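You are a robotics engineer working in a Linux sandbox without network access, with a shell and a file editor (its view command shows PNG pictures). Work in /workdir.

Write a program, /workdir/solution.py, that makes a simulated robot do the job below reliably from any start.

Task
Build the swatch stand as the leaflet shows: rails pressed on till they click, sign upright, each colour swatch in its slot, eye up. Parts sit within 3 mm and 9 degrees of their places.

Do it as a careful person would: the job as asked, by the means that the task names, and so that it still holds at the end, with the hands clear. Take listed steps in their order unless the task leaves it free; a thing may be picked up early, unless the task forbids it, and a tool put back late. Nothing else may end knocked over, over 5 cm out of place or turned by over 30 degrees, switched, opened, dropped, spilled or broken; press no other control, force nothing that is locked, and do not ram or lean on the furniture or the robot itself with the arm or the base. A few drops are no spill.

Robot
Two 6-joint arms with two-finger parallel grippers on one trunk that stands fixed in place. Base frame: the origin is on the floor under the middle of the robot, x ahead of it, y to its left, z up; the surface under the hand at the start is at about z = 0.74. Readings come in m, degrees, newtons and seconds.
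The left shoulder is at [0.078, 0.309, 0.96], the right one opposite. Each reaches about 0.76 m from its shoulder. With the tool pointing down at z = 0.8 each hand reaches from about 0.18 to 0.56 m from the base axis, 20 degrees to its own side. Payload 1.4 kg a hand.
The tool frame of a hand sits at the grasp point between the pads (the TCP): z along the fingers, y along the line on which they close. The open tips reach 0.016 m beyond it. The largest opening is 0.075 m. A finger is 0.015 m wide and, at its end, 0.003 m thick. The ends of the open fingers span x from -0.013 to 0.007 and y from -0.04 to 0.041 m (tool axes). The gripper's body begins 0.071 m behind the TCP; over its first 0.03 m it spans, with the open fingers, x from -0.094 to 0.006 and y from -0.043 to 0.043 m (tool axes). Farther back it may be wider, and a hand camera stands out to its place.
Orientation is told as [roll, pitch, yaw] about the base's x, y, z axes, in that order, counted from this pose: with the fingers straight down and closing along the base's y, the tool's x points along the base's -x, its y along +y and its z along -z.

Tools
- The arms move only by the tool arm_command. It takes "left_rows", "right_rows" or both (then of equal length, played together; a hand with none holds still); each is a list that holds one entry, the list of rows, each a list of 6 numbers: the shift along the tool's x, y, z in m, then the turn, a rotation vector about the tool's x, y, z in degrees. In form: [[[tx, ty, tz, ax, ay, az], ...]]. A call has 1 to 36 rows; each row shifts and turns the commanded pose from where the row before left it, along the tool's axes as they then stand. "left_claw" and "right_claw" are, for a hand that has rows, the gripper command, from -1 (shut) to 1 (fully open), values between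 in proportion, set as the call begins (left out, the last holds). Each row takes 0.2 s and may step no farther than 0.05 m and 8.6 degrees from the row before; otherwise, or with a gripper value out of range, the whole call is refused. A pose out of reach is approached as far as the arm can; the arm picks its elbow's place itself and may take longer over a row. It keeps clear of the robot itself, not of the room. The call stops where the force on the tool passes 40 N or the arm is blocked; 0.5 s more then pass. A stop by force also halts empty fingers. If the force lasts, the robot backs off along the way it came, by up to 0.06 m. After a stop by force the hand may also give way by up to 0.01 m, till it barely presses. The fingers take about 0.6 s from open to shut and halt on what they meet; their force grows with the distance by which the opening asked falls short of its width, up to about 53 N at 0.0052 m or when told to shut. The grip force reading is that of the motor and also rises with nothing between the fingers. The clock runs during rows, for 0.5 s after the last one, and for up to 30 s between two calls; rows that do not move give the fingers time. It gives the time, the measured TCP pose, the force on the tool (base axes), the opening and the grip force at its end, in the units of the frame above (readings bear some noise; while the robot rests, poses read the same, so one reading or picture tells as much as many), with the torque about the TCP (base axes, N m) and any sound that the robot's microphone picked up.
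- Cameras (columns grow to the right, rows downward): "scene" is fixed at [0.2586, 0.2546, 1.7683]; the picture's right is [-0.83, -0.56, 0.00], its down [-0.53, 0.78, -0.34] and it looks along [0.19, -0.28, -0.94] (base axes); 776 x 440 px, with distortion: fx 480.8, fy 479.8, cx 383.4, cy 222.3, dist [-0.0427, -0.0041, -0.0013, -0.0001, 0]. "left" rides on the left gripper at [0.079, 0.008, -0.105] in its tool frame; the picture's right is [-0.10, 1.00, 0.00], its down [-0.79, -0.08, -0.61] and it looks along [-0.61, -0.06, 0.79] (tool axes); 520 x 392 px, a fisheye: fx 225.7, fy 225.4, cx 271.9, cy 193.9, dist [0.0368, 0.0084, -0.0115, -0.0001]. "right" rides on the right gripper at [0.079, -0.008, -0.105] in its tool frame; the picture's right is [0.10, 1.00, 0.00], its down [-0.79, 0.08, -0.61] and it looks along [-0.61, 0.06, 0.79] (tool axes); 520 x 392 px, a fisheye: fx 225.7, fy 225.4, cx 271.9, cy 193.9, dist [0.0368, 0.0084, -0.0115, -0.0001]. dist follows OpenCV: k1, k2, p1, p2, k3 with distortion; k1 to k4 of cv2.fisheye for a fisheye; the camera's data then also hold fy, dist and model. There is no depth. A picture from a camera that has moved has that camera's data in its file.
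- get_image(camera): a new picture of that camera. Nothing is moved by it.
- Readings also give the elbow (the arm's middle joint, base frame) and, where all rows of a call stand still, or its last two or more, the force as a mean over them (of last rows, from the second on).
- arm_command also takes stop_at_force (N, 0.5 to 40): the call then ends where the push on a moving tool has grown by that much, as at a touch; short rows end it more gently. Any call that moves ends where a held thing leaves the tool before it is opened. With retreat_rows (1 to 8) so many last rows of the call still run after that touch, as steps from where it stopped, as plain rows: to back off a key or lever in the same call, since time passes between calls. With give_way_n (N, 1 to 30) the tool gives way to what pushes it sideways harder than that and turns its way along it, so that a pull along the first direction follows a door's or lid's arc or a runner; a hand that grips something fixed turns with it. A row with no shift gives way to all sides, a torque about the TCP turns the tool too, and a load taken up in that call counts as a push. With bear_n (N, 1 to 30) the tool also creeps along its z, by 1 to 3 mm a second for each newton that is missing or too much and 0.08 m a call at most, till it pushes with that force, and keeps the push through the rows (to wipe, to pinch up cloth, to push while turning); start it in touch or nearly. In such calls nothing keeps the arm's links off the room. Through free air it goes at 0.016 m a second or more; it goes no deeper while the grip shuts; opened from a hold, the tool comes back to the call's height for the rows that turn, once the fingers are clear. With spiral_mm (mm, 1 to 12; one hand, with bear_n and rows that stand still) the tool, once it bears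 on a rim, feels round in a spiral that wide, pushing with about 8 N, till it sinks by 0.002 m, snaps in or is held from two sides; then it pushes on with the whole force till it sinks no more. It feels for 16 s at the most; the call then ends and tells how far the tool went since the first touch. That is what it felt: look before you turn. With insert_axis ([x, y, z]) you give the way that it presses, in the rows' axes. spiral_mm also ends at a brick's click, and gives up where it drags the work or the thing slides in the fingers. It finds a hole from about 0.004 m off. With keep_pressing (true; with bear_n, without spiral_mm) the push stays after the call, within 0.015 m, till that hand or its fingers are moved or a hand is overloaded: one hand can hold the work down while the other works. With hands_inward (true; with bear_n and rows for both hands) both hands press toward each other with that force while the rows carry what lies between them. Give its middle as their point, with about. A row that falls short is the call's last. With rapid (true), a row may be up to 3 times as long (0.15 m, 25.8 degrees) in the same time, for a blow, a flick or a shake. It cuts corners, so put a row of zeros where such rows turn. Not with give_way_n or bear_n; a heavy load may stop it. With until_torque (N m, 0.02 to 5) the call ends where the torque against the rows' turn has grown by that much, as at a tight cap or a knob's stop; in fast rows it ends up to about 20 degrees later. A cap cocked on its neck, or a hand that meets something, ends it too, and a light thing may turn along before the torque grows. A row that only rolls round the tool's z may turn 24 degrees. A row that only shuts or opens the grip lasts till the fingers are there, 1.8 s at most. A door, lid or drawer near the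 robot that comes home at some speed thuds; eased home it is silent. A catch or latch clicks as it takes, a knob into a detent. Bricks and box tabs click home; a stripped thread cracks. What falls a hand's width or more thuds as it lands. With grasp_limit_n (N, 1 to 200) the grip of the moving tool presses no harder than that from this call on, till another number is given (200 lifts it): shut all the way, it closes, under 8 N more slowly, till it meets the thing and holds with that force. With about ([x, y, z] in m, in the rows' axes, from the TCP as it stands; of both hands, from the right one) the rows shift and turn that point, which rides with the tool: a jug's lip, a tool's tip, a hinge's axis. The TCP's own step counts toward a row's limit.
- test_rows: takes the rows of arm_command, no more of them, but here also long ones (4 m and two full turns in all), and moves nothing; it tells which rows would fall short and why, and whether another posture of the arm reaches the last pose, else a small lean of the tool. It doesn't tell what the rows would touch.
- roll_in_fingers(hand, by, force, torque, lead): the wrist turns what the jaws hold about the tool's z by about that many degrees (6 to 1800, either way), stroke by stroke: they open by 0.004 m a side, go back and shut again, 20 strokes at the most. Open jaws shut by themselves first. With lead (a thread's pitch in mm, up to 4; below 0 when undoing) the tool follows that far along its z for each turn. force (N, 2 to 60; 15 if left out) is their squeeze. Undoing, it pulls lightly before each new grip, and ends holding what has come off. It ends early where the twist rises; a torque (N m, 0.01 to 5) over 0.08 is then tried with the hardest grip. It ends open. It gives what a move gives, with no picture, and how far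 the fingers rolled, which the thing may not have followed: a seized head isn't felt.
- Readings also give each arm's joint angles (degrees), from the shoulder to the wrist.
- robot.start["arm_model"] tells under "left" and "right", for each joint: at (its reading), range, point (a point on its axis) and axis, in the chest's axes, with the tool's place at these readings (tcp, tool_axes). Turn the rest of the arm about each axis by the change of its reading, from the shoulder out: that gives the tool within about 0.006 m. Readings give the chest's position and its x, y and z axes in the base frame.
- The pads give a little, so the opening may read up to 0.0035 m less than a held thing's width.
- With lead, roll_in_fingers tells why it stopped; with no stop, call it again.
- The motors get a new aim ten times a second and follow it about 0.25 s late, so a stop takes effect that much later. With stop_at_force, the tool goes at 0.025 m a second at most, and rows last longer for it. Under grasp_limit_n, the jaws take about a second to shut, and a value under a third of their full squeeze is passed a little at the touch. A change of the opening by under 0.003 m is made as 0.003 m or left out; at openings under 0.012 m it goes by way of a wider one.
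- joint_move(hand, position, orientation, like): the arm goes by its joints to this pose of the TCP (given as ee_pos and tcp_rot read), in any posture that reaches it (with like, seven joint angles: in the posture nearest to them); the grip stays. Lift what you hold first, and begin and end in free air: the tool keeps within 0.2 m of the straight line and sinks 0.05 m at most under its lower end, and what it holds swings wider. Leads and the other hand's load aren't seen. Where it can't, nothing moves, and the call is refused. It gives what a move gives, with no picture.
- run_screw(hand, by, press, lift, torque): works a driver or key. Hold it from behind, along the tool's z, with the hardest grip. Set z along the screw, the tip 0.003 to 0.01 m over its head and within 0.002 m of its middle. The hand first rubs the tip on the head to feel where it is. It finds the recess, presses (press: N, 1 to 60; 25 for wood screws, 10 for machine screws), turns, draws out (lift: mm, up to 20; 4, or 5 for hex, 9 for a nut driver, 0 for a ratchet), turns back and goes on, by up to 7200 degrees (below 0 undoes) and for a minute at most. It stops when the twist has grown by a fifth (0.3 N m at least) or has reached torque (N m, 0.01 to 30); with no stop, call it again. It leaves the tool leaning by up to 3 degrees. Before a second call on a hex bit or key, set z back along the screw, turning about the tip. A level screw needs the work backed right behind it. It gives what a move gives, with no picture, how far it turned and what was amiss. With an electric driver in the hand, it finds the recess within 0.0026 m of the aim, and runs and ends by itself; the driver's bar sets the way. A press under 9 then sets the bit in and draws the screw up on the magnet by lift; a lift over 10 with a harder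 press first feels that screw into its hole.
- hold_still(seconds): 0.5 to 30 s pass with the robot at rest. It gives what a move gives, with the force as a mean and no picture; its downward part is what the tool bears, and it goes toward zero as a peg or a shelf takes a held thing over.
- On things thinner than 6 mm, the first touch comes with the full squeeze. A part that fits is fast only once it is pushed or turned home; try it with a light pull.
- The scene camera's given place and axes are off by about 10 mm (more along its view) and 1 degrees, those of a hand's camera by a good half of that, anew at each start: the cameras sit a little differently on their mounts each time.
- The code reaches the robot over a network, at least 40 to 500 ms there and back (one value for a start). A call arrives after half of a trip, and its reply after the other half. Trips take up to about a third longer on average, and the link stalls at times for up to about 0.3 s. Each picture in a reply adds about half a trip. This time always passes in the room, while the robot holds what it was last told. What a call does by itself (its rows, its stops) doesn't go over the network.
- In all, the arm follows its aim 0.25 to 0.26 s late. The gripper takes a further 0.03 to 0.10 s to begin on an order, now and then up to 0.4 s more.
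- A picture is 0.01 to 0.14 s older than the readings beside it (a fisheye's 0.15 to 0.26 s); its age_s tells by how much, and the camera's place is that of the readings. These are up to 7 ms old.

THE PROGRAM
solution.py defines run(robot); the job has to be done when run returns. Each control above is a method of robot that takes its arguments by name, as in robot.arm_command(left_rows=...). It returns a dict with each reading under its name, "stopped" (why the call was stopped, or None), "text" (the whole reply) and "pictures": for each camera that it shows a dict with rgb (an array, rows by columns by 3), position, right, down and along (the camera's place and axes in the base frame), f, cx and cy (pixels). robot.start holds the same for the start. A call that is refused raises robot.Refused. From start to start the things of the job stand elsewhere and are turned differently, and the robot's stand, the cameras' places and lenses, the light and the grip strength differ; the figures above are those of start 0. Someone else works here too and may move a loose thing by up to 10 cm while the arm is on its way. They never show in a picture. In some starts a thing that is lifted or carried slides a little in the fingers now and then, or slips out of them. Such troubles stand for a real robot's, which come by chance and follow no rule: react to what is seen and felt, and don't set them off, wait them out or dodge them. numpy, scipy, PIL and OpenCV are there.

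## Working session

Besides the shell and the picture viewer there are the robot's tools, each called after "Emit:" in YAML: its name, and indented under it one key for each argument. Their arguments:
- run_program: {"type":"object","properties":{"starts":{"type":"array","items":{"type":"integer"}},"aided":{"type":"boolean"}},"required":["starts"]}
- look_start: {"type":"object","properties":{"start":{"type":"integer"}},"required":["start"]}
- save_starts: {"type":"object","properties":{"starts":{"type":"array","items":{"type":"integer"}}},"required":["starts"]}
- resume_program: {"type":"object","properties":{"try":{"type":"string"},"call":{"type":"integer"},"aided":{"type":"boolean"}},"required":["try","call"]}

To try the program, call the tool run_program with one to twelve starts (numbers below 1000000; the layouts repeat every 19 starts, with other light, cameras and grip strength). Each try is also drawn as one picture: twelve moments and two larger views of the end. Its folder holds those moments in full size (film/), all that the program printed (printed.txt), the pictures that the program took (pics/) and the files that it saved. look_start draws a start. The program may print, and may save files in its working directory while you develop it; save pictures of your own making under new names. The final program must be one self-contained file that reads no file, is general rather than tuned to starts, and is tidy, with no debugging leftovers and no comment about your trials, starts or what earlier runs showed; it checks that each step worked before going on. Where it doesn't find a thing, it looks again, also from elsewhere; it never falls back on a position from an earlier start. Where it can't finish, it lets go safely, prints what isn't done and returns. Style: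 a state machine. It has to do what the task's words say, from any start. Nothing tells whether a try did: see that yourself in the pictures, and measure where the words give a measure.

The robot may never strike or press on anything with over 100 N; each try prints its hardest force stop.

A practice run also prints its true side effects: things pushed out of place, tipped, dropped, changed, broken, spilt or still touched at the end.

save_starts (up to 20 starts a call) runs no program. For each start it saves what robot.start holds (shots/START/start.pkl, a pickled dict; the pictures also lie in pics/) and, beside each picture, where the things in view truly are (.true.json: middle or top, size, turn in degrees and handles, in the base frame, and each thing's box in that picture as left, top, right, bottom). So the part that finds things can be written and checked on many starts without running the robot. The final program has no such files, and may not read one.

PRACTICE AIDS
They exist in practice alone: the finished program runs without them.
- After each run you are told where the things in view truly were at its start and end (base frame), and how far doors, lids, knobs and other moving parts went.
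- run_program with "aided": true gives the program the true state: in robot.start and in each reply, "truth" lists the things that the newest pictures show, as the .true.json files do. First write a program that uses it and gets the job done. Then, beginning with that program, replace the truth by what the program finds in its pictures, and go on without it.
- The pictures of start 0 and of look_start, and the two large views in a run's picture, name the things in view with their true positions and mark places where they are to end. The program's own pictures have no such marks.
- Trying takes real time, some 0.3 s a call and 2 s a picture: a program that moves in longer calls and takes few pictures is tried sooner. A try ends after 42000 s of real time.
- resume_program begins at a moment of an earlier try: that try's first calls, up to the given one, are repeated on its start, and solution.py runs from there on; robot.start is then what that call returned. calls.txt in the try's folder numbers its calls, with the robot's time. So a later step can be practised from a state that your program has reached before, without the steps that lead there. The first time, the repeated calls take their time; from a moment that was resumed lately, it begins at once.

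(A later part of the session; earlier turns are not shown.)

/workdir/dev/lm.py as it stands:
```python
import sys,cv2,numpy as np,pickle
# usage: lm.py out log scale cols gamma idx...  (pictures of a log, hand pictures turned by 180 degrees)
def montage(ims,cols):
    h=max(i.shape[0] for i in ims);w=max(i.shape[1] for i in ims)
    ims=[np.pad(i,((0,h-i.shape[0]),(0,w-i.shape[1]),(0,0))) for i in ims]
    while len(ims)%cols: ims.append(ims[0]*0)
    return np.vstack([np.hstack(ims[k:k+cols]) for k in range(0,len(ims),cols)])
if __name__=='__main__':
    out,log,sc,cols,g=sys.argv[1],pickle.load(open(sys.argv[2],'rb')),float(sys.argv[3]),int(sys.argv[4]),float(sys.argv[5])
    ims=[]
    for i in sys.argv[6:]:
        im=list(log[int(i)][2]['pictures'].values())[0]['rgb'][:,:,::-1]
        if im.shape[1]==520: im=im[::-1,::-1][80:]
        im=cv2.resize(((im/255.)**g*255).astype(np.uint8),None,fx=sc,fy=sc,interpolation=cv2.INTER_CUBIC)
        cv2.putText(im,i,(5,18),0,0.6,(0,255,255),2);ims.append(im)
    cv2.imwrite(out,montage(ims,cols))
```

```bash
cd /workdir; cat dev/devw.py; cat dev/sm.py; cat dev/pv.py; cat dev/rp.py
```

```text
"""development wrapper: logs calls, fits and checkpoints"""
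import sys,os,time,pickle,json,traceback,glob
os.environ['OMP_NUM_THREADS']=os.environ['OPENBLAS_NUM_THREADS']='1'
sys.path[:0]=['/workdir/src','/workdir/dev']
import a_base,b_rig,c_job
from c_job import *
cv2.setNumThreads(1)
np.set_printoptions(precision=1,suppress=True,linewidth=220)
SKIP=2;N=[0];LAST=[None];JOB=[None];IM={}
def say(*a):
    with open('say.txt','a') as f: print(*[round(float(x),2) if isinstance(x,(float,np.floating)) else x for x in a],file=f)
class Proxy:
    def __init__(s,robot): s.robot=robot;s.start=robot.start;s.Refused=robot.Refused
    def __getattr__(s,name):
        def f(**kw):
            r=getattr(s.robot,name)(**kw);N[0]+=1;LAST[0]=r
            rec={k:v for k,v in r.items() if k!='pictures'}
            if 'pictures' in r and r['pictures']:
                rec['pictures']={c:{**p,'rgb':cv2.imencode('.jpg',p['rgb'],[1,97,cv2.IMWRITE_JPEG_SAMPLING_FACTOR,cv2.IMWRITE_JPEG_SAMPLING_FACTOR_444])[1]} for c,p in r['pictures'].items()}
            with open('calls.pk','ab') as g: pickle.dump((N[0],name,kw,rec),g)
            return r
        return f
def overlay(view,marks,tag,q):
    n=getattr(view,'n',N[0])
    with open('marks.pk','ab') as g: pickle.dump((n,tag,q,marks.pixels.astype(np.float32),marks.agreement(marks.pixels).astype(np.float16) if len(marks) else []),g)
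_fit=a_base.fit;_hunt=a_base.choose;depth=[0]
def fit(view,frames,mk,need,**k):
    rel=[inv(view.arm.T)@f.T for f in frames];R=view.arm.T[:3,:3]
    q=_fit(view,frames,mk,need,**k)
    if not depth[0]:
        for f,A in list(zip(frames,rel))[:1]:
            d=difference(A,inv(view.arm.T)@f.T);m=mk();say('   see',getattr(view,'n',N[0]),f.name+'+'*(len(frames)>1),q,'OK' if q>=need else 'FAIL',len(m),'d',R@d[:3],np.degrees(R@d[3:]))
        overlay(view,m,frames[0].name,q)
    return q
def hunt(views,body,scene,*a,**k):
    depth[0]+=1
    try: q=_hunt(views,body,scene,*a,**k)
    finally: depth[0]-=1
    if q: say('   hunt',N[0],body.name,q,body.T[:3,3],yaw_of(body.T),'up',body.T[:3,2])
    if q:
        for v in views[:1] if len(views)==1 or body.holder else []: overlay(v,Marks.on_bodies(v,[body],list({*scene,body})),body.name,q)
    return q
for m in(a_base,b_rig,c_job): m.fit=fit;m.choose=hunt
class Dev(Job):
    def note(s,*a): say('  #',*a)
    def look(s,arm):
        v=super().look(arm);v.n=N[0];s.truth=LAST[0].get('truth');return v
    def play(s,arm,commands,opening=None,rest=3,**o):
        s.q0=arm.joints;ok=super().play(arm,commands,opening,rest,**o);r=s.reply
        ex=[l for l in r['text'].split('\n') if l.strip() and not any(l.startswith(k) for k in('time_s','left_','right_','chest','left joints','right joints'))]
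        if not getattr(s,'inmove',0) or ex or not ok: say('  ',N[0],arm.name[0],'play',o or '',arm.T[:3,3],'F',r[arm.name+'_force'],'op',arm.opening,r['stopped'] or '',ex or '')
        return ok
    def move(s,arm,*T,**o):
        s.inmove=1;dr,fr=arm.droop.copy(),arm.friction.copy()
        for t in T:
            if arm.room(t)<0: say('   !! unreachable',t[:3,3],arm.inverse(t))
        ok=super().move(arm,*T,**o);s.inmove=0;d=difference(T[-1],arm.T)
        with open('moves.pk','ab') as g: pickle.dump(dict(n=N[0],h=arm.name,q0=s.q0,q=arm.joints,goal=arm.aim(T[-1]),cmd=arm.inverse(arm.command)[0],head=arm.heading,droop=dr,fr=fr,ok=ok,o=o,held=bool(arm.held),mean=arm.mean),g)
        say('  ',N[0],arm.name[0],'to',T[-1][:3,3],'err',d[:3],np.degrees(d[3:]),'F',np.round(s.reply[arm.name+'_force']),'op',arm.opening)
        return ok
    def step(s,state):
        rb=s.robot;s.robot=None;rp=s.reply;s.reply={k:v for k,v in rp.items() if k!='pictures'}
        vw=s.views;s.views={}
        c=s.__class__;s.__class__=Dev;pickle.dump((s,state.__name__),open(f'ck_{N[0]:04d}_{state.__name__}.pk','wb'));s.robot=rb;s.__class__=c;s.views=vw
        say('==',N[0],state.__name__,'t',s.reply['time_s'],'cpu',time.process_time())
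        if state.__name__=='back_off' and s.todo and SKIP and s.troubles>=SKIP and not any(a.held for a in s.arms) and s.todo[0].kind=='swatch':
            p=s.todo.pop(0);s.troubles=0;say('  # SKIP',p.name);s.lost=[t for t in s.lost if t is not p];s.scene.remove(p)
            if not s.todo: return s.finish
        return super().step(state)
def resume(robot):
    """the checkpoint whose clock matches robot.start, if any"""
    if not os.path.exists('/workdir/dev/resume.txt'): return None
    for f in open('/workdir/dev/resume.txt').read().split():
        for g in glob.glob('/workdir/runs/'+f):
            s,name=pickle.load(open(g,'rb'))
            if robot.start.get('time_s',1)>0:
                N[0]=int(os.path.basename(g).split('_')[1]);return s,name
def run(robot,cls=Dev,first=None):
    p=Proxy(robot);got=resume(robot)
    if got: s,name=got;s.__class__=cls;s.robot=p;state=getattr(s,first or name)
    else: s=cls(p);state=None
    try: s.run(state)
    except Exception: say(traceback.format_exc());print(traceback.format_exc()[-150:])
    for a in s.arms: say(a.name,'off',np.degrees(a.mean[:6]),'sag',np.degrees(a.mean[6:12]),'fr',a.friction,'mount',a.camera.mean[:3,3])
    say('end',N[0],'t',s.reply['time_s'],'cpu',time.process_time(),'plinth',s.plinth.T[:3,3],yaw_of(s.plinth.T))
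"""sm.py run [v]: one line per part"""
import sys,glob,re
for d in sorted(glob.glob(f'/workdir/runs/{sys.argv[1]}*')):
    L=open(d+'/say.txt').read().split('\n');print('**',d.split('/')[-1]);line='';n=0;cur=None
    for l in L:
        if l.startswith('=='): n=l.split()[1];st=l.split()[2]
        if '# grasp' in l:
            w=l.split();line+=f" ; {n} {w[2][:4]}{'R' if w[3]=='rail' else ''} {[x for x in w if x in('left','right')][0][0]}"
        elif '# in ' in l: line+=' in'+re.findall(r'-?[\d.]+',l)[2]
        elif '# felt' in l: line+=' f'+re.findall(r'-?[\d.]+',l)[4]
        elif '# left' in l: w=re.findall(r'-?[\d.]+',l);line+=f' |{w[0]} z{w[3]} r{w[4]}' if st!='inspect' else f' i{w[0][1:]}/{w[3]}'
        elif 'heard' in l: line+=' <'+re.search(r"heard: ([^']*)",l)[1]+'>'
        elif 'TROUBLE' in l: line+=f' !{n} {st}: '+l.split('TROUBLE ')[1]+'!'
        elif '# located' in l: line+=' loc '+' '.join(l.split()[2:5])
        elif '# SKIP' in l: line+=' SKIP'
        elif '# plan' in l: line+=' draw-'+l.split()[2][0]
        elif 'stopped' in l: line+=' STOP@'+l.split()[0]
        elif 'Error' in l or l.startswith('end'): line+='\n'+l
    if len(sys.argv)<3: line=re.sub(r' ; \d+ \w+ [lr] in-?[0-3]\.\d? (<snap>|\|0\.[6-9]\d? z\S+ r\S+)(?= ;| i| draw)','.',line);line=re.sub(r' i\.[6-9]\d?/-?[0-2]\.\d?',',',line);line=re.sub(r'( loc [a-z ]+ 0.0( \S+)??)(?= loc| !)','~',line)
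    print(line[:900]+(' ... '+line[-70:] if len(line)>900 else ''))
"""pv.py run scale cols idx... : logged pictures with fit marks, turned by 180 degrees -> v/a.png ; idx may be n, n:x0,y0,x1,y1 ; -n = no marks"""
import sys,pickle,cv2,numpy as np,glob,os
from lm import montage
def recs(p):
    out=[]
    if os.path.exists(p):
      with open(p,'rb') as f:
        while 1:
            try: out.append(pickle.load(f))
            except EOFError: break
    return out
def folder(r): return sorted(glob.glob(f'/workdir/runs/{r}'))[-1]
def pics(d):
    return {n:{c:{**p,'rgb':p['rgb']} for c,p in r['pictures'].items()} for n,_,_,r in recs(d+'/calls.pk') if 'pictures' in r}
if __name__=='__main__':
    os.system('rm -f /workdir/v/a.png');sc,cols=float(sys.argv[2]),int(sys.argv[3]);ims=[];crop=(40,20,480,280);d=None;auto=0
    for a in [sys.argv[1]]+sys.argv[4:]:
        if 'start' in a: d=folder(a);P=pics(d);M=recs(d+'/marks.pk');continue
        if a[0]=='c': auto=int(a[1:]);continue
        if ',' in a: auto=0;crop=tuple(map(int,a.split(',')));continue
        n=min(P,key=lambda k:abs(k-abs(int(a))));p=list(P[n].values())[0];im=cv2.imdecode(p['rgb'],1)[:,:,::-1]
        im=cv2.resize(((im/255.)**.85*255).astype(np.uint8),None,fx=sc,fy=sc,interpolation=cv2.INTER_CUBIC);t=str(n)
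        for k,tag,q,px,ag in {m[1]:m for m in sorted((m for m in M if m[0]==n),key=lambda m:m[2])}.values():
            if k==n and a[0]!='-':
                t+=f' {tag[:8]} {q:.2f}'
                for u,g in zip(px,ag): cv2.circle(im,tuple(((u+.5)*sc*16-8).astype(int)),int(6+3*sc),(0,255,0) if g>.4 else (0,0,255),-1,cv2.LINE_AA,4)
        if auto:
            c=np.clip([m[3] for m in M if m[0]==n and len(m[3])][-1].mean(0).astype(int),auto,(520-auto,392-auto));crop=(*(c-auto),*(c+auto))
        x0,y0,x1,y1=[int(c*sc) for c in crop];im=np.ascontiguousarray(im[y0:y1,x0:x1][::-1,::-1]);cv2.putText(im,t,(5,16),0,.5,(0,255,255),1);ims.append(im)
    cv2.imwrite('/workdir/v/a.png',montage(ims,cols))
"""replay helpers"""
from pv import *
sys.path.insert(0,'/workdir/src');from c_job import *
import devw;sys.modules['wrap']=devw
np.set_printoptions(precision=2,suppress=True,linewidth=200)
def ck(d,n=None):
    fs=sorted(glob.glob(d+'/ck_*'));fs=[f for f in fs if n is None or int(os.path.basename(f).split('_')[1])<=n];f=fs[-1]
    return pickle.load(open(f,'rb'))[0],int(os.path.basename(f).split('_')[1])
def picture(r,name): p=r['pictures'][name];return {**p,'rgb':cv2.imdecode(p['rgb'],1)}
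def rebuild(s):
    """today's geometry on an old checkpoint"""
    B=Belief()
    for b in s.scene+s.unseen+[s.plinth,s.sign]: b.normals=getattr(b,'normals',np.eye(3));b.kind=getattr(b,'kind',b.name)
    for b,new in [(s.plinth,make_plinth(B)),(s.sign,make_sign(B))]+[(r,make_rail(B,k)) for k,r in s.rails.items()]+[(w,make_swatch(B)) for w in s.swatches]:
        if new.name=='swatch': new.colour[:]=b.colour[0]
        for a in('normals','low','high','colour','points','tangents','holes'): setattr(b,a,getattr(new,a))
def calls(d):
    if d not in CALLS: CALLS[d]={k:(nm,kw,r) for k,nm,kw,r in recs(d+'/calls.pk')}
    return CALLS[d]
def states(run,name):
    d=folder(run);fs=sorted(glob.glob(d+'/ck_*'),key=os.path.getmtime);N=[int(os.path.basename(f).split('_')[1]) for f in fs]+[10**6]
    return [(f,N[i],N[i+1]) for i,f in enumerate(fs) if f.endswith(name+'.pk')]
class Rep:
    def get_image(s,camera): return {'pictures':{camera:picture(s.r,camera)}}
def replay(f,n0,n1):
    """job, and (n, arm) for each picture of the state; job.look(arm) then gives that picture"""
    s=pickle.load(open(f,'rb'))[0];rebuild(s);s.__class__=Job;s.robot=Rep();C=calls(os.path.dirname(f));s.play=lambda *a,**k:True
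    def gen():
        for k in range(n0+1,min(n1,max(C))+1):
            nm,kw,r=C[k]
            if nm!='get_image':
                for a in s.arms:a.read(r)
            elif not(k+2 in C and C[k+2][1]==kw and all(not any(x) for x in list(C[k+1][1].values())[0][0])):
                s.robot.r=r;yield k,[a for a in s.arms if a.name==kw['camera']][0]
    return s,gen()
def around(view,body,half=45,sc=5,text='',scene=None):
    c=np.clip(view.project(apply(body.T,(0,0,body.height/2))).astype(int),half,(520-half,392-half))
    return draw(view,[Marks.on_bodies(view,[body],scene or [body])],sc,(*(c-half),*(c+half)),text)
def quiet():
    for m in(devw.a_base,devw.b_rig,devw.c_job): m.fit=devw._fit;m.choose=devw._hunt
CALLS={}
def case(run,n):
    """job state just before picture n (earlier pictures since the checkpoint are skipped), and the view"""
    d=folder(run);s,n0=ck(d,n-1);rebuild(s)
    if d not in CALLS: CALLS[d]={k:(nm,kw,r) for k,nm,kw,r in recs(d+'/calls.pk')}
    for k in range(n0+1,n):
        nm,kw,r=CALLS[d][k]
        if nm!='get_image':
            for a in s.arms:a.read(r)
    nm,kw,r=CALLS[d][n];arm=[a for a in s.arms if a.name==kw['camera']][0]
    return s,arm,View(arm,picture(r,arm.name),s.scene)
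def draw(view,marks,sc=3,crop=(40,20,480,280),text=''):
    im=cv2.resize(view.rgb[:,:,::-1].astype(np.uint8),None,fx=sc,fy=sc,interpolation=cv2.INTER_CUBIC)
    for m in marks:
        for u,g in zip(m.pixels,m.agreement(m.pixels) if len(m) else []): cv2.circle(im,tuple(((u+.5)*sc*16-8).astype(int)),int(6+3*sc),(0,255,0) if g>.4 else (0,0,255),-1,cv2.LINE_AA,4)
    x0,y0,x1,y1=[int(c*sc) for c in crop];im=np.ascontiguousarray(im[y0:y1,x0:x1][::-1,::-1]);cv2.putText(im,text,(5,16),0,.5,(0,255,255),1);return im
```

```bash
cd /workdir; python3 dev/sm.py 023; grep -n "TROUBLE" -B12 runs/023_start210/say.txt | head -60
```

```text
** 023_start201
~~~ loc low rail 0.51~~~ loc middle rail 0.54~~~~~~~ !30 search: the high rail is not to be seen!~~~~~~~ !139 search: the high rail is not to be seen!~~~~~~~ !192 search: the high rail is not to be seen!~~~~~~~ !245 search: the high rail is not to be seen!~~~ loc high rail 0.64 draw-p !326 draw_plinth: the plinth has moved! draw-p ; 346 lowR l !346 pick: the low rail is not where it was! loc low rail 0.83 ; 364 lowR l !364 pick: the low rail has moved! !368 read_part: the low rail is not where it was! loc low rail 0.59 ; 381 lowR l !390 hand_over: the low rail is not between the fingers!
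end 414 t 1690.2 cpu 606.74 plinth [353.3   4.6 740. ] -178.52
** 023_start203
 draw-p. ; 68 middR r in3.6 f2.9 <snap>... ; 176 brow r in6.1 f0.3 |0.87 z-0.6 r-0.6 ; 204 blac r in7.4 f0.3 |0.9 z-0.9 r-2.6... ; 310 purp l in8.5 f2.1 |0.9 z-0.2 r-1.5 ; 336 red r in8.4 f1.3 |0.88 z-0.9 r-3.3... draw-t. draw-t,,,,,,,,,,,,,
end 528 t 1097.3 cpu 140.37 plinth [341.7  53.4 741. ] -179.43
** 023_start204
 draw-p draw-p.... ; 162 grey l in7.6 f0.6 |0.58 z0.1 r-0.7. ; 214 blac r in7.4 f0.5 |0.87 z-0.8 r-0.9... ; 321 purp l in7.5 f0.6 |0.89 z-0.1 r-1.4.... draw-t. draw-t,,,,,,,,,,,,,
end 533 t 1204.9 cpu 132.93 plinth [350.2 -24.9 740.7] 178.86
** 023_start205
 draw-p ; 46 lowR l !46 pick: the low rail has moved! ; 52 lowR l in8.9 f4.3 f2.1 <snap>. ; 103 highR l in8.2 f2.9 <snap> ; 133 whit r in6.9 f-0.1 |0.9 z-0.4 r-4.5. ; 186 brow r in7.5 f0.9 |0.85 z0. r1.6. ; 241 gree r in8.1 f0.5 |0.9 z-1.5 r-2.8... ; 354 red r in8.1 f0.2 |0.91 z-1.4 r-3.8 ; 383 oran l in8.9 f1.5 |0.88 z-0.6 r-1.8 ; 414 yell l !414 pick: the tray has moved! ; 423 yell l !423 pick: the tray is not where it was! SKIP loc tray 0.76 [512.8. draw-t. draw-t,,,,,,,,,,,,
end 547 t 1226.7 cpu 164.52 plinth [343.9  13.4 741.5] 178.15
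** 023_start206
 draw-p draw-p. ; 82 middR r in4.1 f4.2 f4.7 f4.8 f5. f5.8 f5.3 f5.3 f5.4 f5.3 !107 feel: the middle rail does not go in! in3.5 f3.4 f3.8 f3.7 f3.7 f3.7 f3.9 f3.9 f4. f4. !129 feel: the middle rail does not go in! in2. <snap> ; 156 highR l !168 carry: the plinth has moved! draw-p in12.2 f2.8 <snap>. ; 231 grey l in8.4 f0.9 |0.85 z0.6 r0.3 ; 262 brow r in9.1 f0.8 |0.87 z-0.8 r-0.5 ; 293 blac r in9.1 f0.9 |0.89 z-0.4 r-5.2.... ; 434 red r in7.9 f1.2 |0.91 z-1.3 r-3.2 ; 462 oran l !462 pick: the tray has moved!. ; 493 yell l in7. f5. f4.6 f4.2 |0.85 z-1. r-2.3 ; 527 pink r in10.1 f2.4 |0.82 z-1. r-0.2 draw-t ; 573 sign r in14.6 f15.1 f12.8 f12.8 f14.8 f15.7 f15.3 f15. f15. f14.8 !594 feel: the sign does not go in! in14.5 f15.1 f14.9 f14.5 f14.7 f14.5 f8.4 |0.0 z0. r0. !627 check: the sign is not in its place!~~~~~~~ !631 search: the sign is not to be seen!~~~~~~~ !685 search: the sign is no ... its way!
end 833 t 1859.1 cpu 206.91 plinth [345.6 -10.8 741.1] -179.8
** 023_start207
 draw-p draw-p !46 draw_plinth: the plinth has moved! draw-p. ; 96 middR r in9.3 f2.6 <snap>.. ; 193 grey l in8.7 f1.5 |0.77 z0.1 r0.1. ; 247 blac r in7.6 f1.3 |0.85 z-0.7 r-0.2.... ; 378 red r in7.3 f-0.2 |0.9 z-1.1 r-3.4.. ; 454 pink r in7.3 f0.1 |0.81 z-0.4 r-1.6 draw-t. draw-t,,,,,,,,,,,,,
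end 561 t 1250.3 cpu 166.35 plinth [351.9   1.6 740.7] -178.46
** 023_start208
 draw-p ; 43 lowR l !43 pick: the low rail has moved! !58 pick: there is no way to take the low rail! loc low rail 0.57 ; 65 lowR l !65 pick: the low rail is not between the fingers! loc low rail 0.8.. ; 157 highR l in9.6 f4.4 f3.1 f2.6 <snap>. ; 215 grey l in9.5 f0.5 |0.59 z-0.2 r-1.5.... ; 347 blue l in9.6 f0.3 |0.9 z-0.3 r-2.8. ; 400 red r in7. f-0.4 |0.89 z-1. r-3.2. ; 456 yell l in8.6 f2.2 |0.87 z-0.4 r-2.8. draw-t. draw-t,,,,,,,,,,,,,
end 593 t 1217.0 cpu 213.81 plinth [363.6 -19.2 740.7] 177.81
** 023_start209
 !24 find_plinth: the plinth has moved! draw-p..... ; 179 brow r in8.1 f0.3 |0.87 z-0.5 r-0.2. ; 238 gree r in8. f-0.2 |0.88 z-1.7 r-2.5 ; 269 teal l in8.4 f0.4 |0.88 z-0.9 r-3.2. ; 324 purp l in9.3 f1.6 |0.88 z-0.5 r-2... ; 409 yell l !409 pick: the tray has moved! draw-p ; 433 yell l !433 pick: the tray has moved! SKIP. draw-t ; 479 sign r in14. f14.2 f13.2 f12.2 f10.8 f10.9 f11.3 f10.8 f10.4 f10.2 !503 feel: the sign does not go in! in1.8 |0.87 z0.2 r-0.5 draw-t,,, i.53/-0.9,,,,,,,,
end 569 t 1168.6 cpu 140.12 plinth [361.4   7.8 740.3] -177.66
** 023_start210
 draw-p ; 45 lowR l in9.2 f8.9 f9. f9. f2.6 <snap> ; 78 middR r in9.4 f2.7 <snap> ; 111 highR l !111 pick: the high rail is not where it was! loc high rail 0.87 ; 128 highR l !128 pick: the high rail is not where it was! loc high rail 0.85 ; 148 highR l !148 pick: the high rail is not where it was! loc high rail 0.83 ; 167 highR l !167 pick: the high rail is not where it was! loc high rail 0.84 ; 187 highR l !187 pick: the high rail is not where it was! loc high rail 0.84 ; 207 highR l !207 pick: the high rail is not where it was! loc high rail 0.84 ; 227 highR l !227 pick: the high rail is not where it was! loc high rail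 0.89 ; 247 highR l !247 pick: the high rail is not where it was! loc high rail 0.88 ; 265 highR l !265 pick: the high rail is not where it was!
end 275 t 769.9 cpu 175.25 plinth [355.1   5.4 740.6] -177.51
** 023_start211
 draw-p.. ; 96 highR l in13.2 f13.2 f13.2 f13.2 f13.2 f13.2 f13.2 f6.5 f8. f8.8 !120 feel: the high rail does not go in! in9. f5.4 f3.2 f2.8 <snap>. ; 176 grey l !197 insert: the grey swatch cannot be brought over its seat! in9.1 f1.3 |0.83 z0.1 r-0.6. ; 247 blac r in8.2 f1.5 |0.84 z-0.6 r-6.2 ; 273 gree r in7.4 f0.1 |0.88 z-1.4 r-2.5 ; 302 teal l in8.5 f8.5 f8.5 f4.6 f4.6 f4.6 f4.6 f4.6 f4.6 f4.6 !325 feel: the teal swatch does not go in! in0.5 |0.85 z-0.6 r-2. ; 352 blue l in8.4 f8.4 f8.4 f7.1 f8.6 f7.5 f8.9 f7.4 f7.7 f5.3 !375 feel: the blue swatch does not go in! in10.6 f10.5 f10.4 f10.4 f10.4 f10.4 f10.4 f10.4 f10.4 f10.4 !399 feel: the blue swatch does not go in! in10. f10. f10. f10. f10. f10. f10. f9.5 f11.1 f6.3 !423 feel: the blue swatch does not go in! in10.3 f10.4 f10.4 f10.4 f10.4 f10.4 f10.4 f6. f13.2 f8.8 !447 feel: the blue swatch does not go in! in10.3 f10.4 f10.4 f10.5 f ... s seat!
end 574 t 1091.0 cpu 112.63 plinth [362.3   4.7 740.3] -178.43
** 023_start212
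 draw-p draw-p ; 59 lowR l.. ; 124 highR l in9.4 f2.9 <snap>. ; 181 grey l in5.5 f-2. |0.7 z0.5 r0. ; 209 brow r in8.1 f0.8 |0.87 z-0.5 r-0.3 ; 236 blac r in8.8 f2. |0.89 z-1.1 r-1.5.. ; 319 blue l in10.2 f2.8 |0.91 z-0.4 r-2.3. ; 373 red r in7.9 f-0. |0.91 z-1.2 r-4.1. ; 427 yell l in7.7 f0.8 |0.88 z-0.3 r-2.2 ; 455 pink r in8. f1. |0.86 z-0.2 r-1.7 draw-t. draw-t,,,,,,,,,,,,,
end 564 t 1218.1 cpu 177.59 plinth [344.1   6.3 741.3] 178.79
** 023_start213
 draw-p !30 draw_plinth: the plinth has moved! draw-p draw-p. ; 95 middR r in9.1 f3.3 f1.9 <snap>... ; 220 brow r in7.9 f0.4 |0.88 z-1.2 r-0.3.. ; 306 teal l in7.9 f1.2 |0.86 z-0.9 r-2.5... ; 414 oran l in9.7 f3.7 |0.87 z-0.5 r-1.9.. draw-t ; 516 sign r in11.5 f11.4 f11.2 f11.1 f11.3 f11. f11.6 f10.8 f10.6 f11. !538 feel: the sign does not go in! in11.7 f11.3 f11.1 f10.9 f11.3 f10.6 f10.6 f10.9 f10.4 f10. !562 feel: the sign does not go in! in13.5 f4. |0.93 z-0.7 r1.4 draw-t,,,,,,,,,,,,,
end 631 t 1273.7 cpu 200.14 plinth [328.4  48.3 741. ] -179.11
198-   113 l to [587.8 250.6 822.6] err [ 0.4  2.9 -1.6] [-0.1  0.2  0.3] F [-1. -1. -0.] op 58.1
199-   see 114 tray+ 0.69 OK 587 d [ 0.1  0.9 -1.1] [0.1 0.1 0. ]
200-   see 114 high rail 0.69 OK 114 d [0.9 0.4 0.5] [ 0.2 -0.2  0.2]
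201-   see 114 high rail 0.69 OK 111 d [0.9 0.9 0.3] [-0.  -0.   0.2]
202-   115 l to [594.4 249.5 787.1] err [ 2.2 -0.6 -2.7] [ 0.2 -0.   0. ] F [-2.  1.  0.] op 58.1
203-   see 116 tray+ 0.75 OK 394 d [-0.  -0.7 -1. ] [-0.1  0.1 -0.1]
204-   see 116 high rail 0.8 OK 137 d [0.5 0.3 0.6] [ 0.1 -0.1 -0.1]
205-   117 l to [594.5 249.4 787.1] err [-3.8 -0.2 -6.9] [-0.   1.   0.1] F [ 3. -0. -1.] op 58.1
206-   118 l to [595.9 249.2 762.2] err [-0.   1.   2.4] [-0.1 -0.5  0. ] F [ 2. -2.  0.] op 58.1
207-   see 119 tray+ 0.77 OK 321 d [ 0.2  0.6 -0.8] [ 0. -0.  0.]
208-   see 119 high rail 0.14 FAIL 120 d [0. 0. 0.] [0. 0. 0.]
209-   see 119 high rail 0.15 FAIL 120 d [0. 0. 0.] [0. 0. 0.]
210:  # TROUBLE the high rail is not where it was
--
236-  # grasp high rail 8.55 left 58.0 [-70.   15.8 180.   20.    3.    2.5]
237-   130 l to [589.2 249.9 823.2] err [-0.9 -2.8  0.1] [ 0.4  0.  -0.2] F [-4. -0.  0.] op 58.1
238-   see 131 tray+ 0.67 OK 579 d [ 0.1  1.1 -0.7] [0.1 0.  0. ]
239-   see 131 high rail 0.72 OK 112 d [ 0.5  0.3 -0.2] [-0.  -0.1 -0. ]
240-   132 l to [595.4 249.3 787.9] err [-1.7  0.9 -7.3] [-0.1  0.6 -0.2] F [ 0.  0. -1.] op 58.1
241-   see 133 tray+ 0.73 OK 378 d [ 0.7  0.2 -0.5] [-0.1 -0.1 -0.1]
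242-   see 133 high rail 0.79 OK 129 d [0.2 0.4 0.1] [0.1 0.  0.1]
243-   134 l to [595.5 249.4 787.9] err [-1.2  1.4  1.4] [ 0.1 -0.1  0.1] F [ 4. -0. -0.] op 58.1
244-   135 l to [596.9 249.1 762.9] err [4.3 1.  5.4] [ 0.1 -0.7  0.3] F [-1. -0.  0.] op 58.1
245-   see 136 tray+ 0.76 OK 333 d [ 0.2  0.2 -0.5] [-0.  -0.  -0.1]
246-   see 136 high rail 0.32 FAIL 126 d [0. 0. 0.] [0. 0. 0.]
247-   see 136 high rail 0.34 FAIL 126 d [0. 0. 0.] [0. 0. 0.]
248:  # TROUBLE the high rail is not where it was
--
277-== 148 pick t 382.4 cpu 81.56
278-  # grasp high rail 8.51 left 58.0 [-70.   15.8 180.   20.    3.    2.6]
279-   150 l to [588.4 250.5 823.2] err [ 0.7 -3.2  5.6] [ 0.  -0.4 -0.1] F [-4. -0. -1.] op 58.1
280-   see 151 tray+ 0.66 OK 590 d [ 0.3  0.1 -0.6] [-0.1 -0.   0. ]
281-   see 151 high rail 0.82 OK 116 d [0.4 0.4 0.1] [ 0.1 -0.1  0.1]
282-   152 l to [594.5 249.7 788. ] err [2.  1.7 1.2] [-0.2 -0.7  0.1] F [-2.  0.  0.] op 58.1
283-   see 153 tray+ 0.75 OK 402 d [ 0.3  0.3 -0.6] [-0.1 -0.  -0. ]
284-   see 153 high rail 0.8 OK 137 d [0.2 0.2 0.2] [ 0. -0.  0.]
285-   154 l to [595.9 249.5 763. ] err [ 0.7 -0.2 -1.1] [-0.2 -0.4 -0.3] F [1. 0. 1.] op 58.1
286-   see 155 tray+ 0.74 OK 297 d [ 0.2 -0.2 -0.1] [-0.1 -0.  -0. ]
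287-   see 155 high rail 0.12 FAIL 116 d [0. 0. 0.] [0. 0. 0.]
288-   see 155 high rail 0.12 FAIL 116 d [0. 0. 0.] [0. 0. 0.]
289:  # TROUBLE the high rail is not where it was
--
319-  # grasp high rail 8.54 left 58.0 [-70.   15.8 180.   20.    3.    2.6]
320-   169 l to [588.4 250.4 823.2] err [ 0.7 -3.7  2.3] [-0.2 -0.3 -0.4] F [-3.  0. -1.] op 58.1
321-   see 170 tray+ 0.66 OK 585 d [ 0.1  1.3 -0.6] [0.  0.  0.1]
322-   see 170 high rail 0.82 OK 113 d [0.4 0.4 0.1] [ 0.1 -0.1  0.1]
323-   171 l to [594.5 249.6 787.9] err [ 3.1  3.1 -1.8] [ 0.3 -0.4  0.5] F [-3.  0.  0.] op 58.1
324-   see 172 tray+ 0.74 OK 389 d [ 0.3 -0.1 -0.8] [-0.1 -0.  -0.1]
325-   see 172 high rail 0.79 OK 139 d [0.2 0.2 0.4] [ 0.1 -0.   0. ]
326-   173 l to [594.5 249.6 787.9] err [-2.3  1.2 -2.6] [-0.1  0.5 -0.1] F [ 4. -0. -0.] op 58.1
327-   174 l to [595.8 249.3 762.9] err [-1.9 -0.4  0.2] [-0.1  0.3  0.2] F [-1.  0.  1.] op 58.1
328-   see 175 tray+ 0.77 OK 306 d [ 0.3 -0.8 -0.5] [-0.1 -0.  -0.1]
329-   see 175 high rail 0.13 FAIL 111 d [0. 0. 0.] [0. 0. 0.]
330-   see 175 high rail 0.13 FAIL 111 d [0. 0. 0.] [0. 0. 0.]
331:  # TROUBLE the high rail is not where it was
--
361-  # grasp high rail 8.55 left 58.0 [-70.   15.8 180.   20.    3.    2.5]
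362-   189 l to [588.5 250.1 823.1] err [-3.6  1.5  2.3] [0.2 0.6 0.2] F [ 2. -2. -0.] op 58.1
363-   see 190 tray+ 0.66 OK 617 d [ 0.5  2.1 -0.1] [ 0.1 -0.1  0.1]
364-   see 190 high rail 0.74 OK 111 d [0.3 0.2 0.1] [ 0.1 -0.1  0.1]
```

```bash
cd /workdir; python3 dev/pv.py 023_start210 2 2 114 116 119 155
```

```text
(no output)
```

View /workdir/v/a.png

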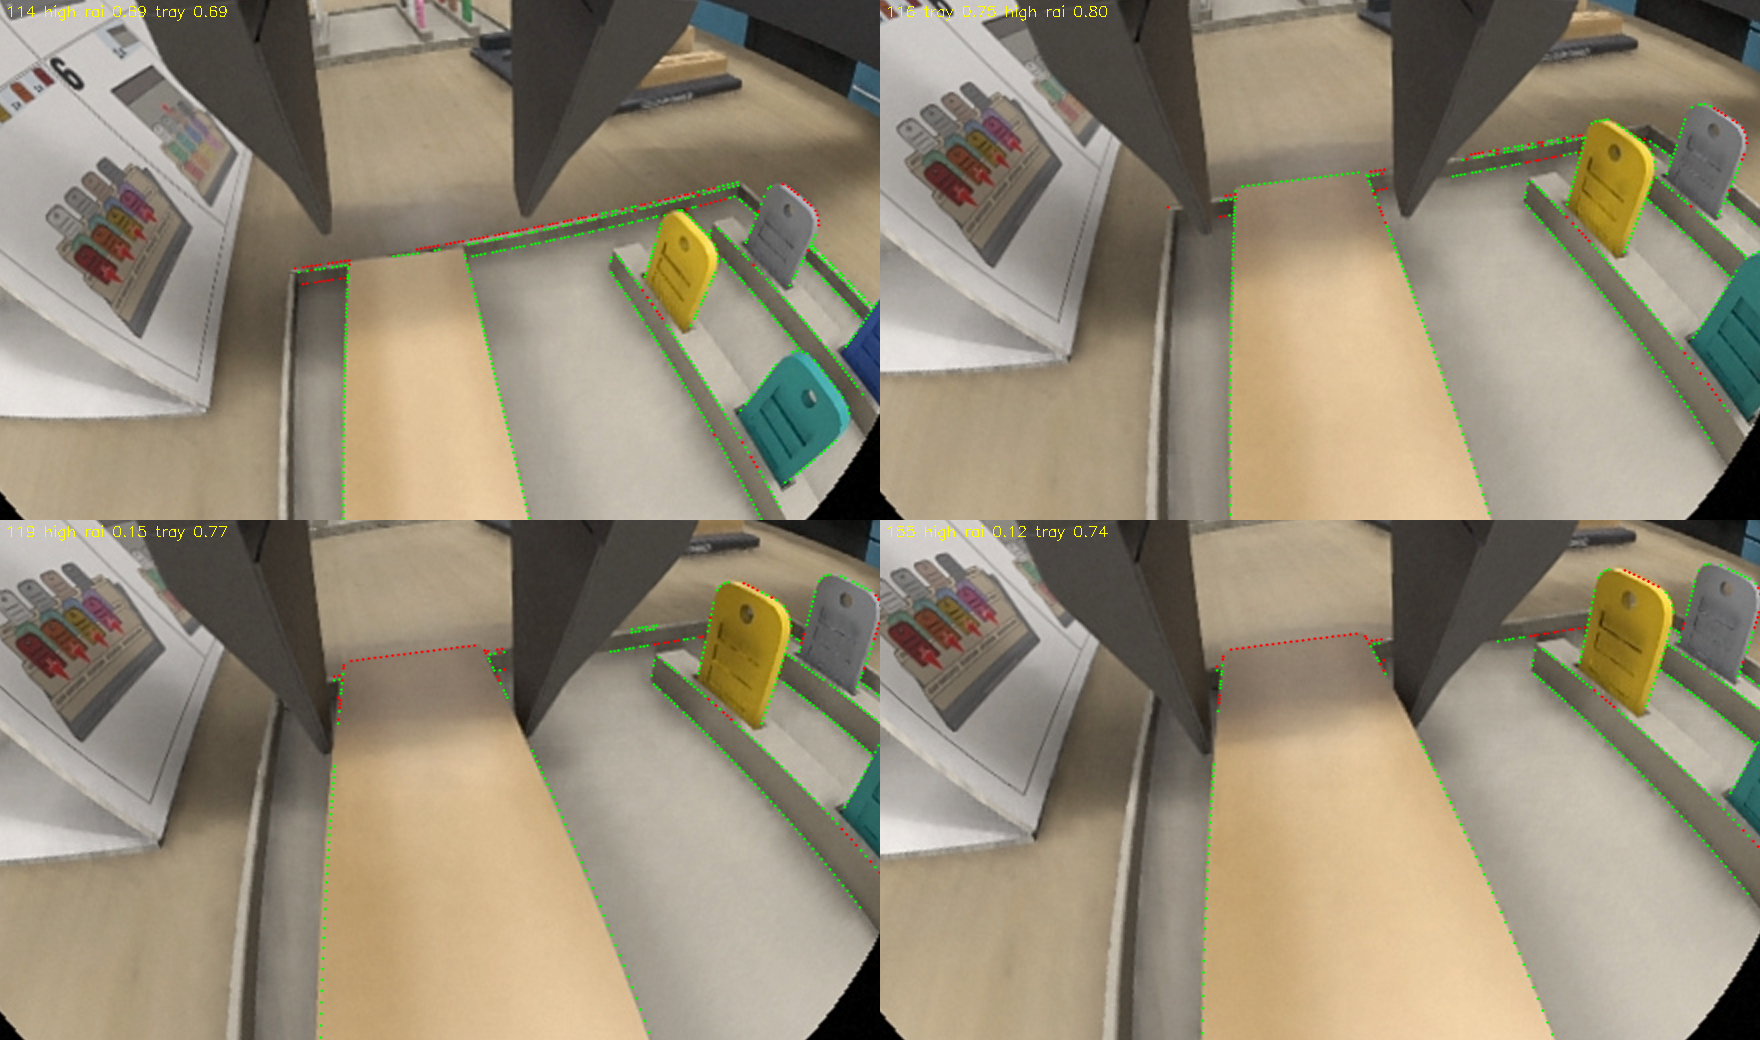

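```bash
cd /workdir; for s in 205 206 207 208 209 213 201; do echo "** $s"; grep -E "TROUBLE the (tray|plinth|low rail) (has moved|is not where)" -B4 runs/023_start$s/say.txt | cut -c1-150 | head -22; done
```

```text
** 205
   see 50 tray+ 0.87 OK 548 d [-0.4  1.3 -0.6] [0.1 0.  0.1]
   see 50 low rail 0.02 FAIL 282 d [0. 0. 0.] [0. 0. 0.]
   see 50 low rail 0.02 FAIL 282 d [0. 0. 0.] [0. 0. 0.]
   hunt 50 low rail 0.84 [516.7 284.3 744. ] -89.32 up [ 0. -0.  1.]
  # TROUBLE the low rail has moved
--
   420 l to [489.  238.2 794.1] err [ 1.  -0.9  0.8] [-0.4 -0.2 -0.4] F [0. 2. 0.] op 20.0
   see 421 tray 0.54 OK 567 d [-0.2 -0.2 -0.7] [-0.1  0.  -0.1]
   see 421 tray 0.55 OK 567 d [-0.1  0.1 -0.7] [-0.1  0.1 -0.1]
   hunt 421 tray 0.68 [514.5 285.8 739.4] -0.2 up [0. 0. 1.]
  # TROUBLE the tray has moved
--
  # grasp yellow swatch 0.0 left 20.0 [ 0. 14.  0. 20.  0.  8.]
   424 l to [489.8 217.9 853.8] err [ 1.6  1.1 -0.4] [-0.1  0.2  0.4] F [-3.  1.  0.] op 20.0
   see 425 tray 0.41 OK 560 d [-0.9  8.7 -0.5] [0.5 0.1 0. ]
   see 425 tray 0.41 OK 559 d [-0.8  9.  -0.5] [0.4 0.2 0. ]
  # TROUBLE the tray is not where it was
** 206
   170 r to [ 387.6 -177.4  856.2] err [0.6 1.5 2.5] [0.3 0.4 0.3] F [ 0. -0.  2.] op 0.0
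   see 171 plinth+ 0.06 FAIL 665 d [0. 0. 0.] [0. 0. 0.]
   see 171 plinth+ 0.06 FAIL 665 d [0. 0. 0.] [0. 0. 0.]
   hunt 171 plinth 0.7 [332.2 -25.8 740.7] 168.11 up [0. 0. 1.]
  # TROUBLE the plinth has moved
--
   464 l to [566.7 419.7 854. ] err [ -2.8  -3.1 -11.1] [-0.2  1.8 -0.6] F [9. 1. 0.] op 20.0
   see 465 tray+ 0.39 FAIL 318 d [0. 0. 0.] [0. 0. 0.]
   see 465 tray+ 0.45 OK 324 d [-8.6 -4.7 -2. ] [-0.3  1.  -0.9]
   hunt 465 tray 0.57 [583.4 342.4 739.6] 0.71 up [ 0. -0.  1.]
  # TROUBLE the tray has moved
** 207
   49 l to [412.9 -61.5 796.1] err [-1.9 -2.1  1.4] [-0.4  0.1 -0. ] F [-0.  1. -0.] op 39.8
   see 50 plinth 0.03 FAIL 375 d [0. 0. 0.] [0. 0. 0.]
   see 50 plinth 0.03 FAIL 375 d [0. 0. 0.] [0. 0. 0.]
   hunt 50 plinth 0.82 [307.1   9.3 740.6] -149.67 up [0. 0. 1.]
  # TROUBLE the plinth has moved
** 208
   see 56 tray+ 0.13 FAIL 583 d [0. 0. 0.] [0. 0. 0.]
   see 56 low rail 0.21 FAIL 272 d [0. 0. 0.] [0. 0. 0.]
   see 56 low rail 0.21 FAIL 272 d [0. 0. 0.] [0. 0. 0.]
   hunt 56 low rail 0.71 [620.8 252.1 744.5] -93.96 up [-0.  0.  1.]
  # TROUBLE the low rail has moved
** 209
   see 29 tray+ 0.64 OK 255 d [-1.9  2.8 -0.5] [ 0.3 -0.1  0.1]
   see 29 plinth 0.92 OK 374 d [-26.1 -44.2  -0.6] [-0.2  0.  -4.9]
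   see 29 plinth 0.92 OK 375 d [-26.1 -44.2  -0.6] [-0.2  0.  -4.9]
   hunt 29 plinth 0.9 [465.2  10.9 739.9] -164.87 up [0. 0. 1.]
  # TROUBLE the plinth has moved
--
   416 l to [504.7 228.2 793.8] err [ 0.4 -0.8  2.2] [ 0.2  0.  -0.2] F [-0.  0.  1.] op 20.0
   see 417 tray 0.6 OK 571 d [-0.1  0.2 -0.7] [ 0.1  0.  -0.2]
   see 417 tray 0.61 OK 566 d [ 0.   0.5 -0.6] [ 0.  -0.1 -0.2]
   hunt 417 tray 0.78 [533.  274.7 739.3] -4.27 up [ 0. -0.  1.]
  # TROUBLE the tray has moved
--
   434 l to [503.4 208.8 853.5] err [2.3 1.  1.2] [-0.1 -0.2  0.3] F [ 0. -1. -1.] op 19.5
   see 435 tray 0.4 FAIL 559 d [0. 0. 0.] [0. 0. 0.]
   see 435 tray 0.4 OK 552 d [ 0.2  7.7 -0.6] [0.4 0.1 0.1]
   hunt 435 tray 0.6 [534.1 297.9 739.2] -3.71 up [ 0. -0.  1.]
  # TROUBLE the tray has moved
** 213
   33 l to [494.7 123.  796. ] err [-0.5 -0.7  0.3] [-0.  -0.  -0.2] F [0. 0. 0.] op 39.7
   see 34 plinth 0.06 FAIL 402 d [0. 0. 0.] [0. 0. 0.]
   see 34 plinth 0.33 FAIL 402 d [0. 0. 0.] [0. 0. 0.]
   hunt 34 plinth 0.9 [539.6 108.7 740.3] 70.41 up [ 0. -0.  1.]
  # TROUBLE the plinth has moved
** 201
   329 l to [445.8   7.8 795.5] err [-3.9  0.2 -2.6] [0.2 0.3 0.2] F [1. 0. 0.] op 39.7
   see 330 plinth 0.02 FAIL 399 d [0. 0. 0.] [0. 0. 0.]
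   see 330 plinth 0.02 FAIL 399 d [0. 0. 0.] [0. 0. 0.]
   hunt 330 plinth 0.74 [407.8  62.7 740.1] 173.11 up [ 0. -0.  1.]
  # TROUBLE the plinth has moved
--
   351 l to [552.4 356.6 763.5] err [ 1.  -0.3 -1.4] [ 0.   0.  -0.2] F [ 0. -1.  1.] op 31.7
   see 352 tray+ 0.82 OK 386 d [ 0.5  0.3 -0.1] [ 0.1 -0.1  0.1]
   see 352 low rail 0.34 FAIL 139 d [0. 0. 0.] [0. 0. 0.]
   see 352 low rail 0.39 FAIL 139 d [0. 0. 0.] [0. 0. 0.]
  # TROUBLE the low rail is not where it was
--
   see 366 tray+ 0.86 OK 446 d [3.1 1.1 0.7] [ 0.4 -0.5 -0. ]
   see 366 low rail 0.0 FAIL 30 d [0. 0. 0.] [0. 0. 0.]
   see 366 low rail 0.0 FAIL 30 d [0. 0. 0.] [0. 0. 0.]
   hunt 366 low rail 0.64 [548.7 347.4 755.8] 82.65 up [ 1.  -0.1 -0. ]
  # TROUBLE the low rail has moved
--
   369 l to [543.1 348.1 832.6] err [-1.5 -2.3 -0.8] [-0.3  0.3  0.2] F [-1.  0.  0.] op 75.0
   see 370 tray+ 0.61 OK 614 d [-1.  -0.4  0.1] [-0.2  0.1 -0. ]
   see 370 low rail 0.19 FAIL 199 d [0. 0. 0.] [0. 0. 0.]
   see 370 low rail 0.36 FAIL 199 d [0. 0. 0.] [0. 0. 0.]
```

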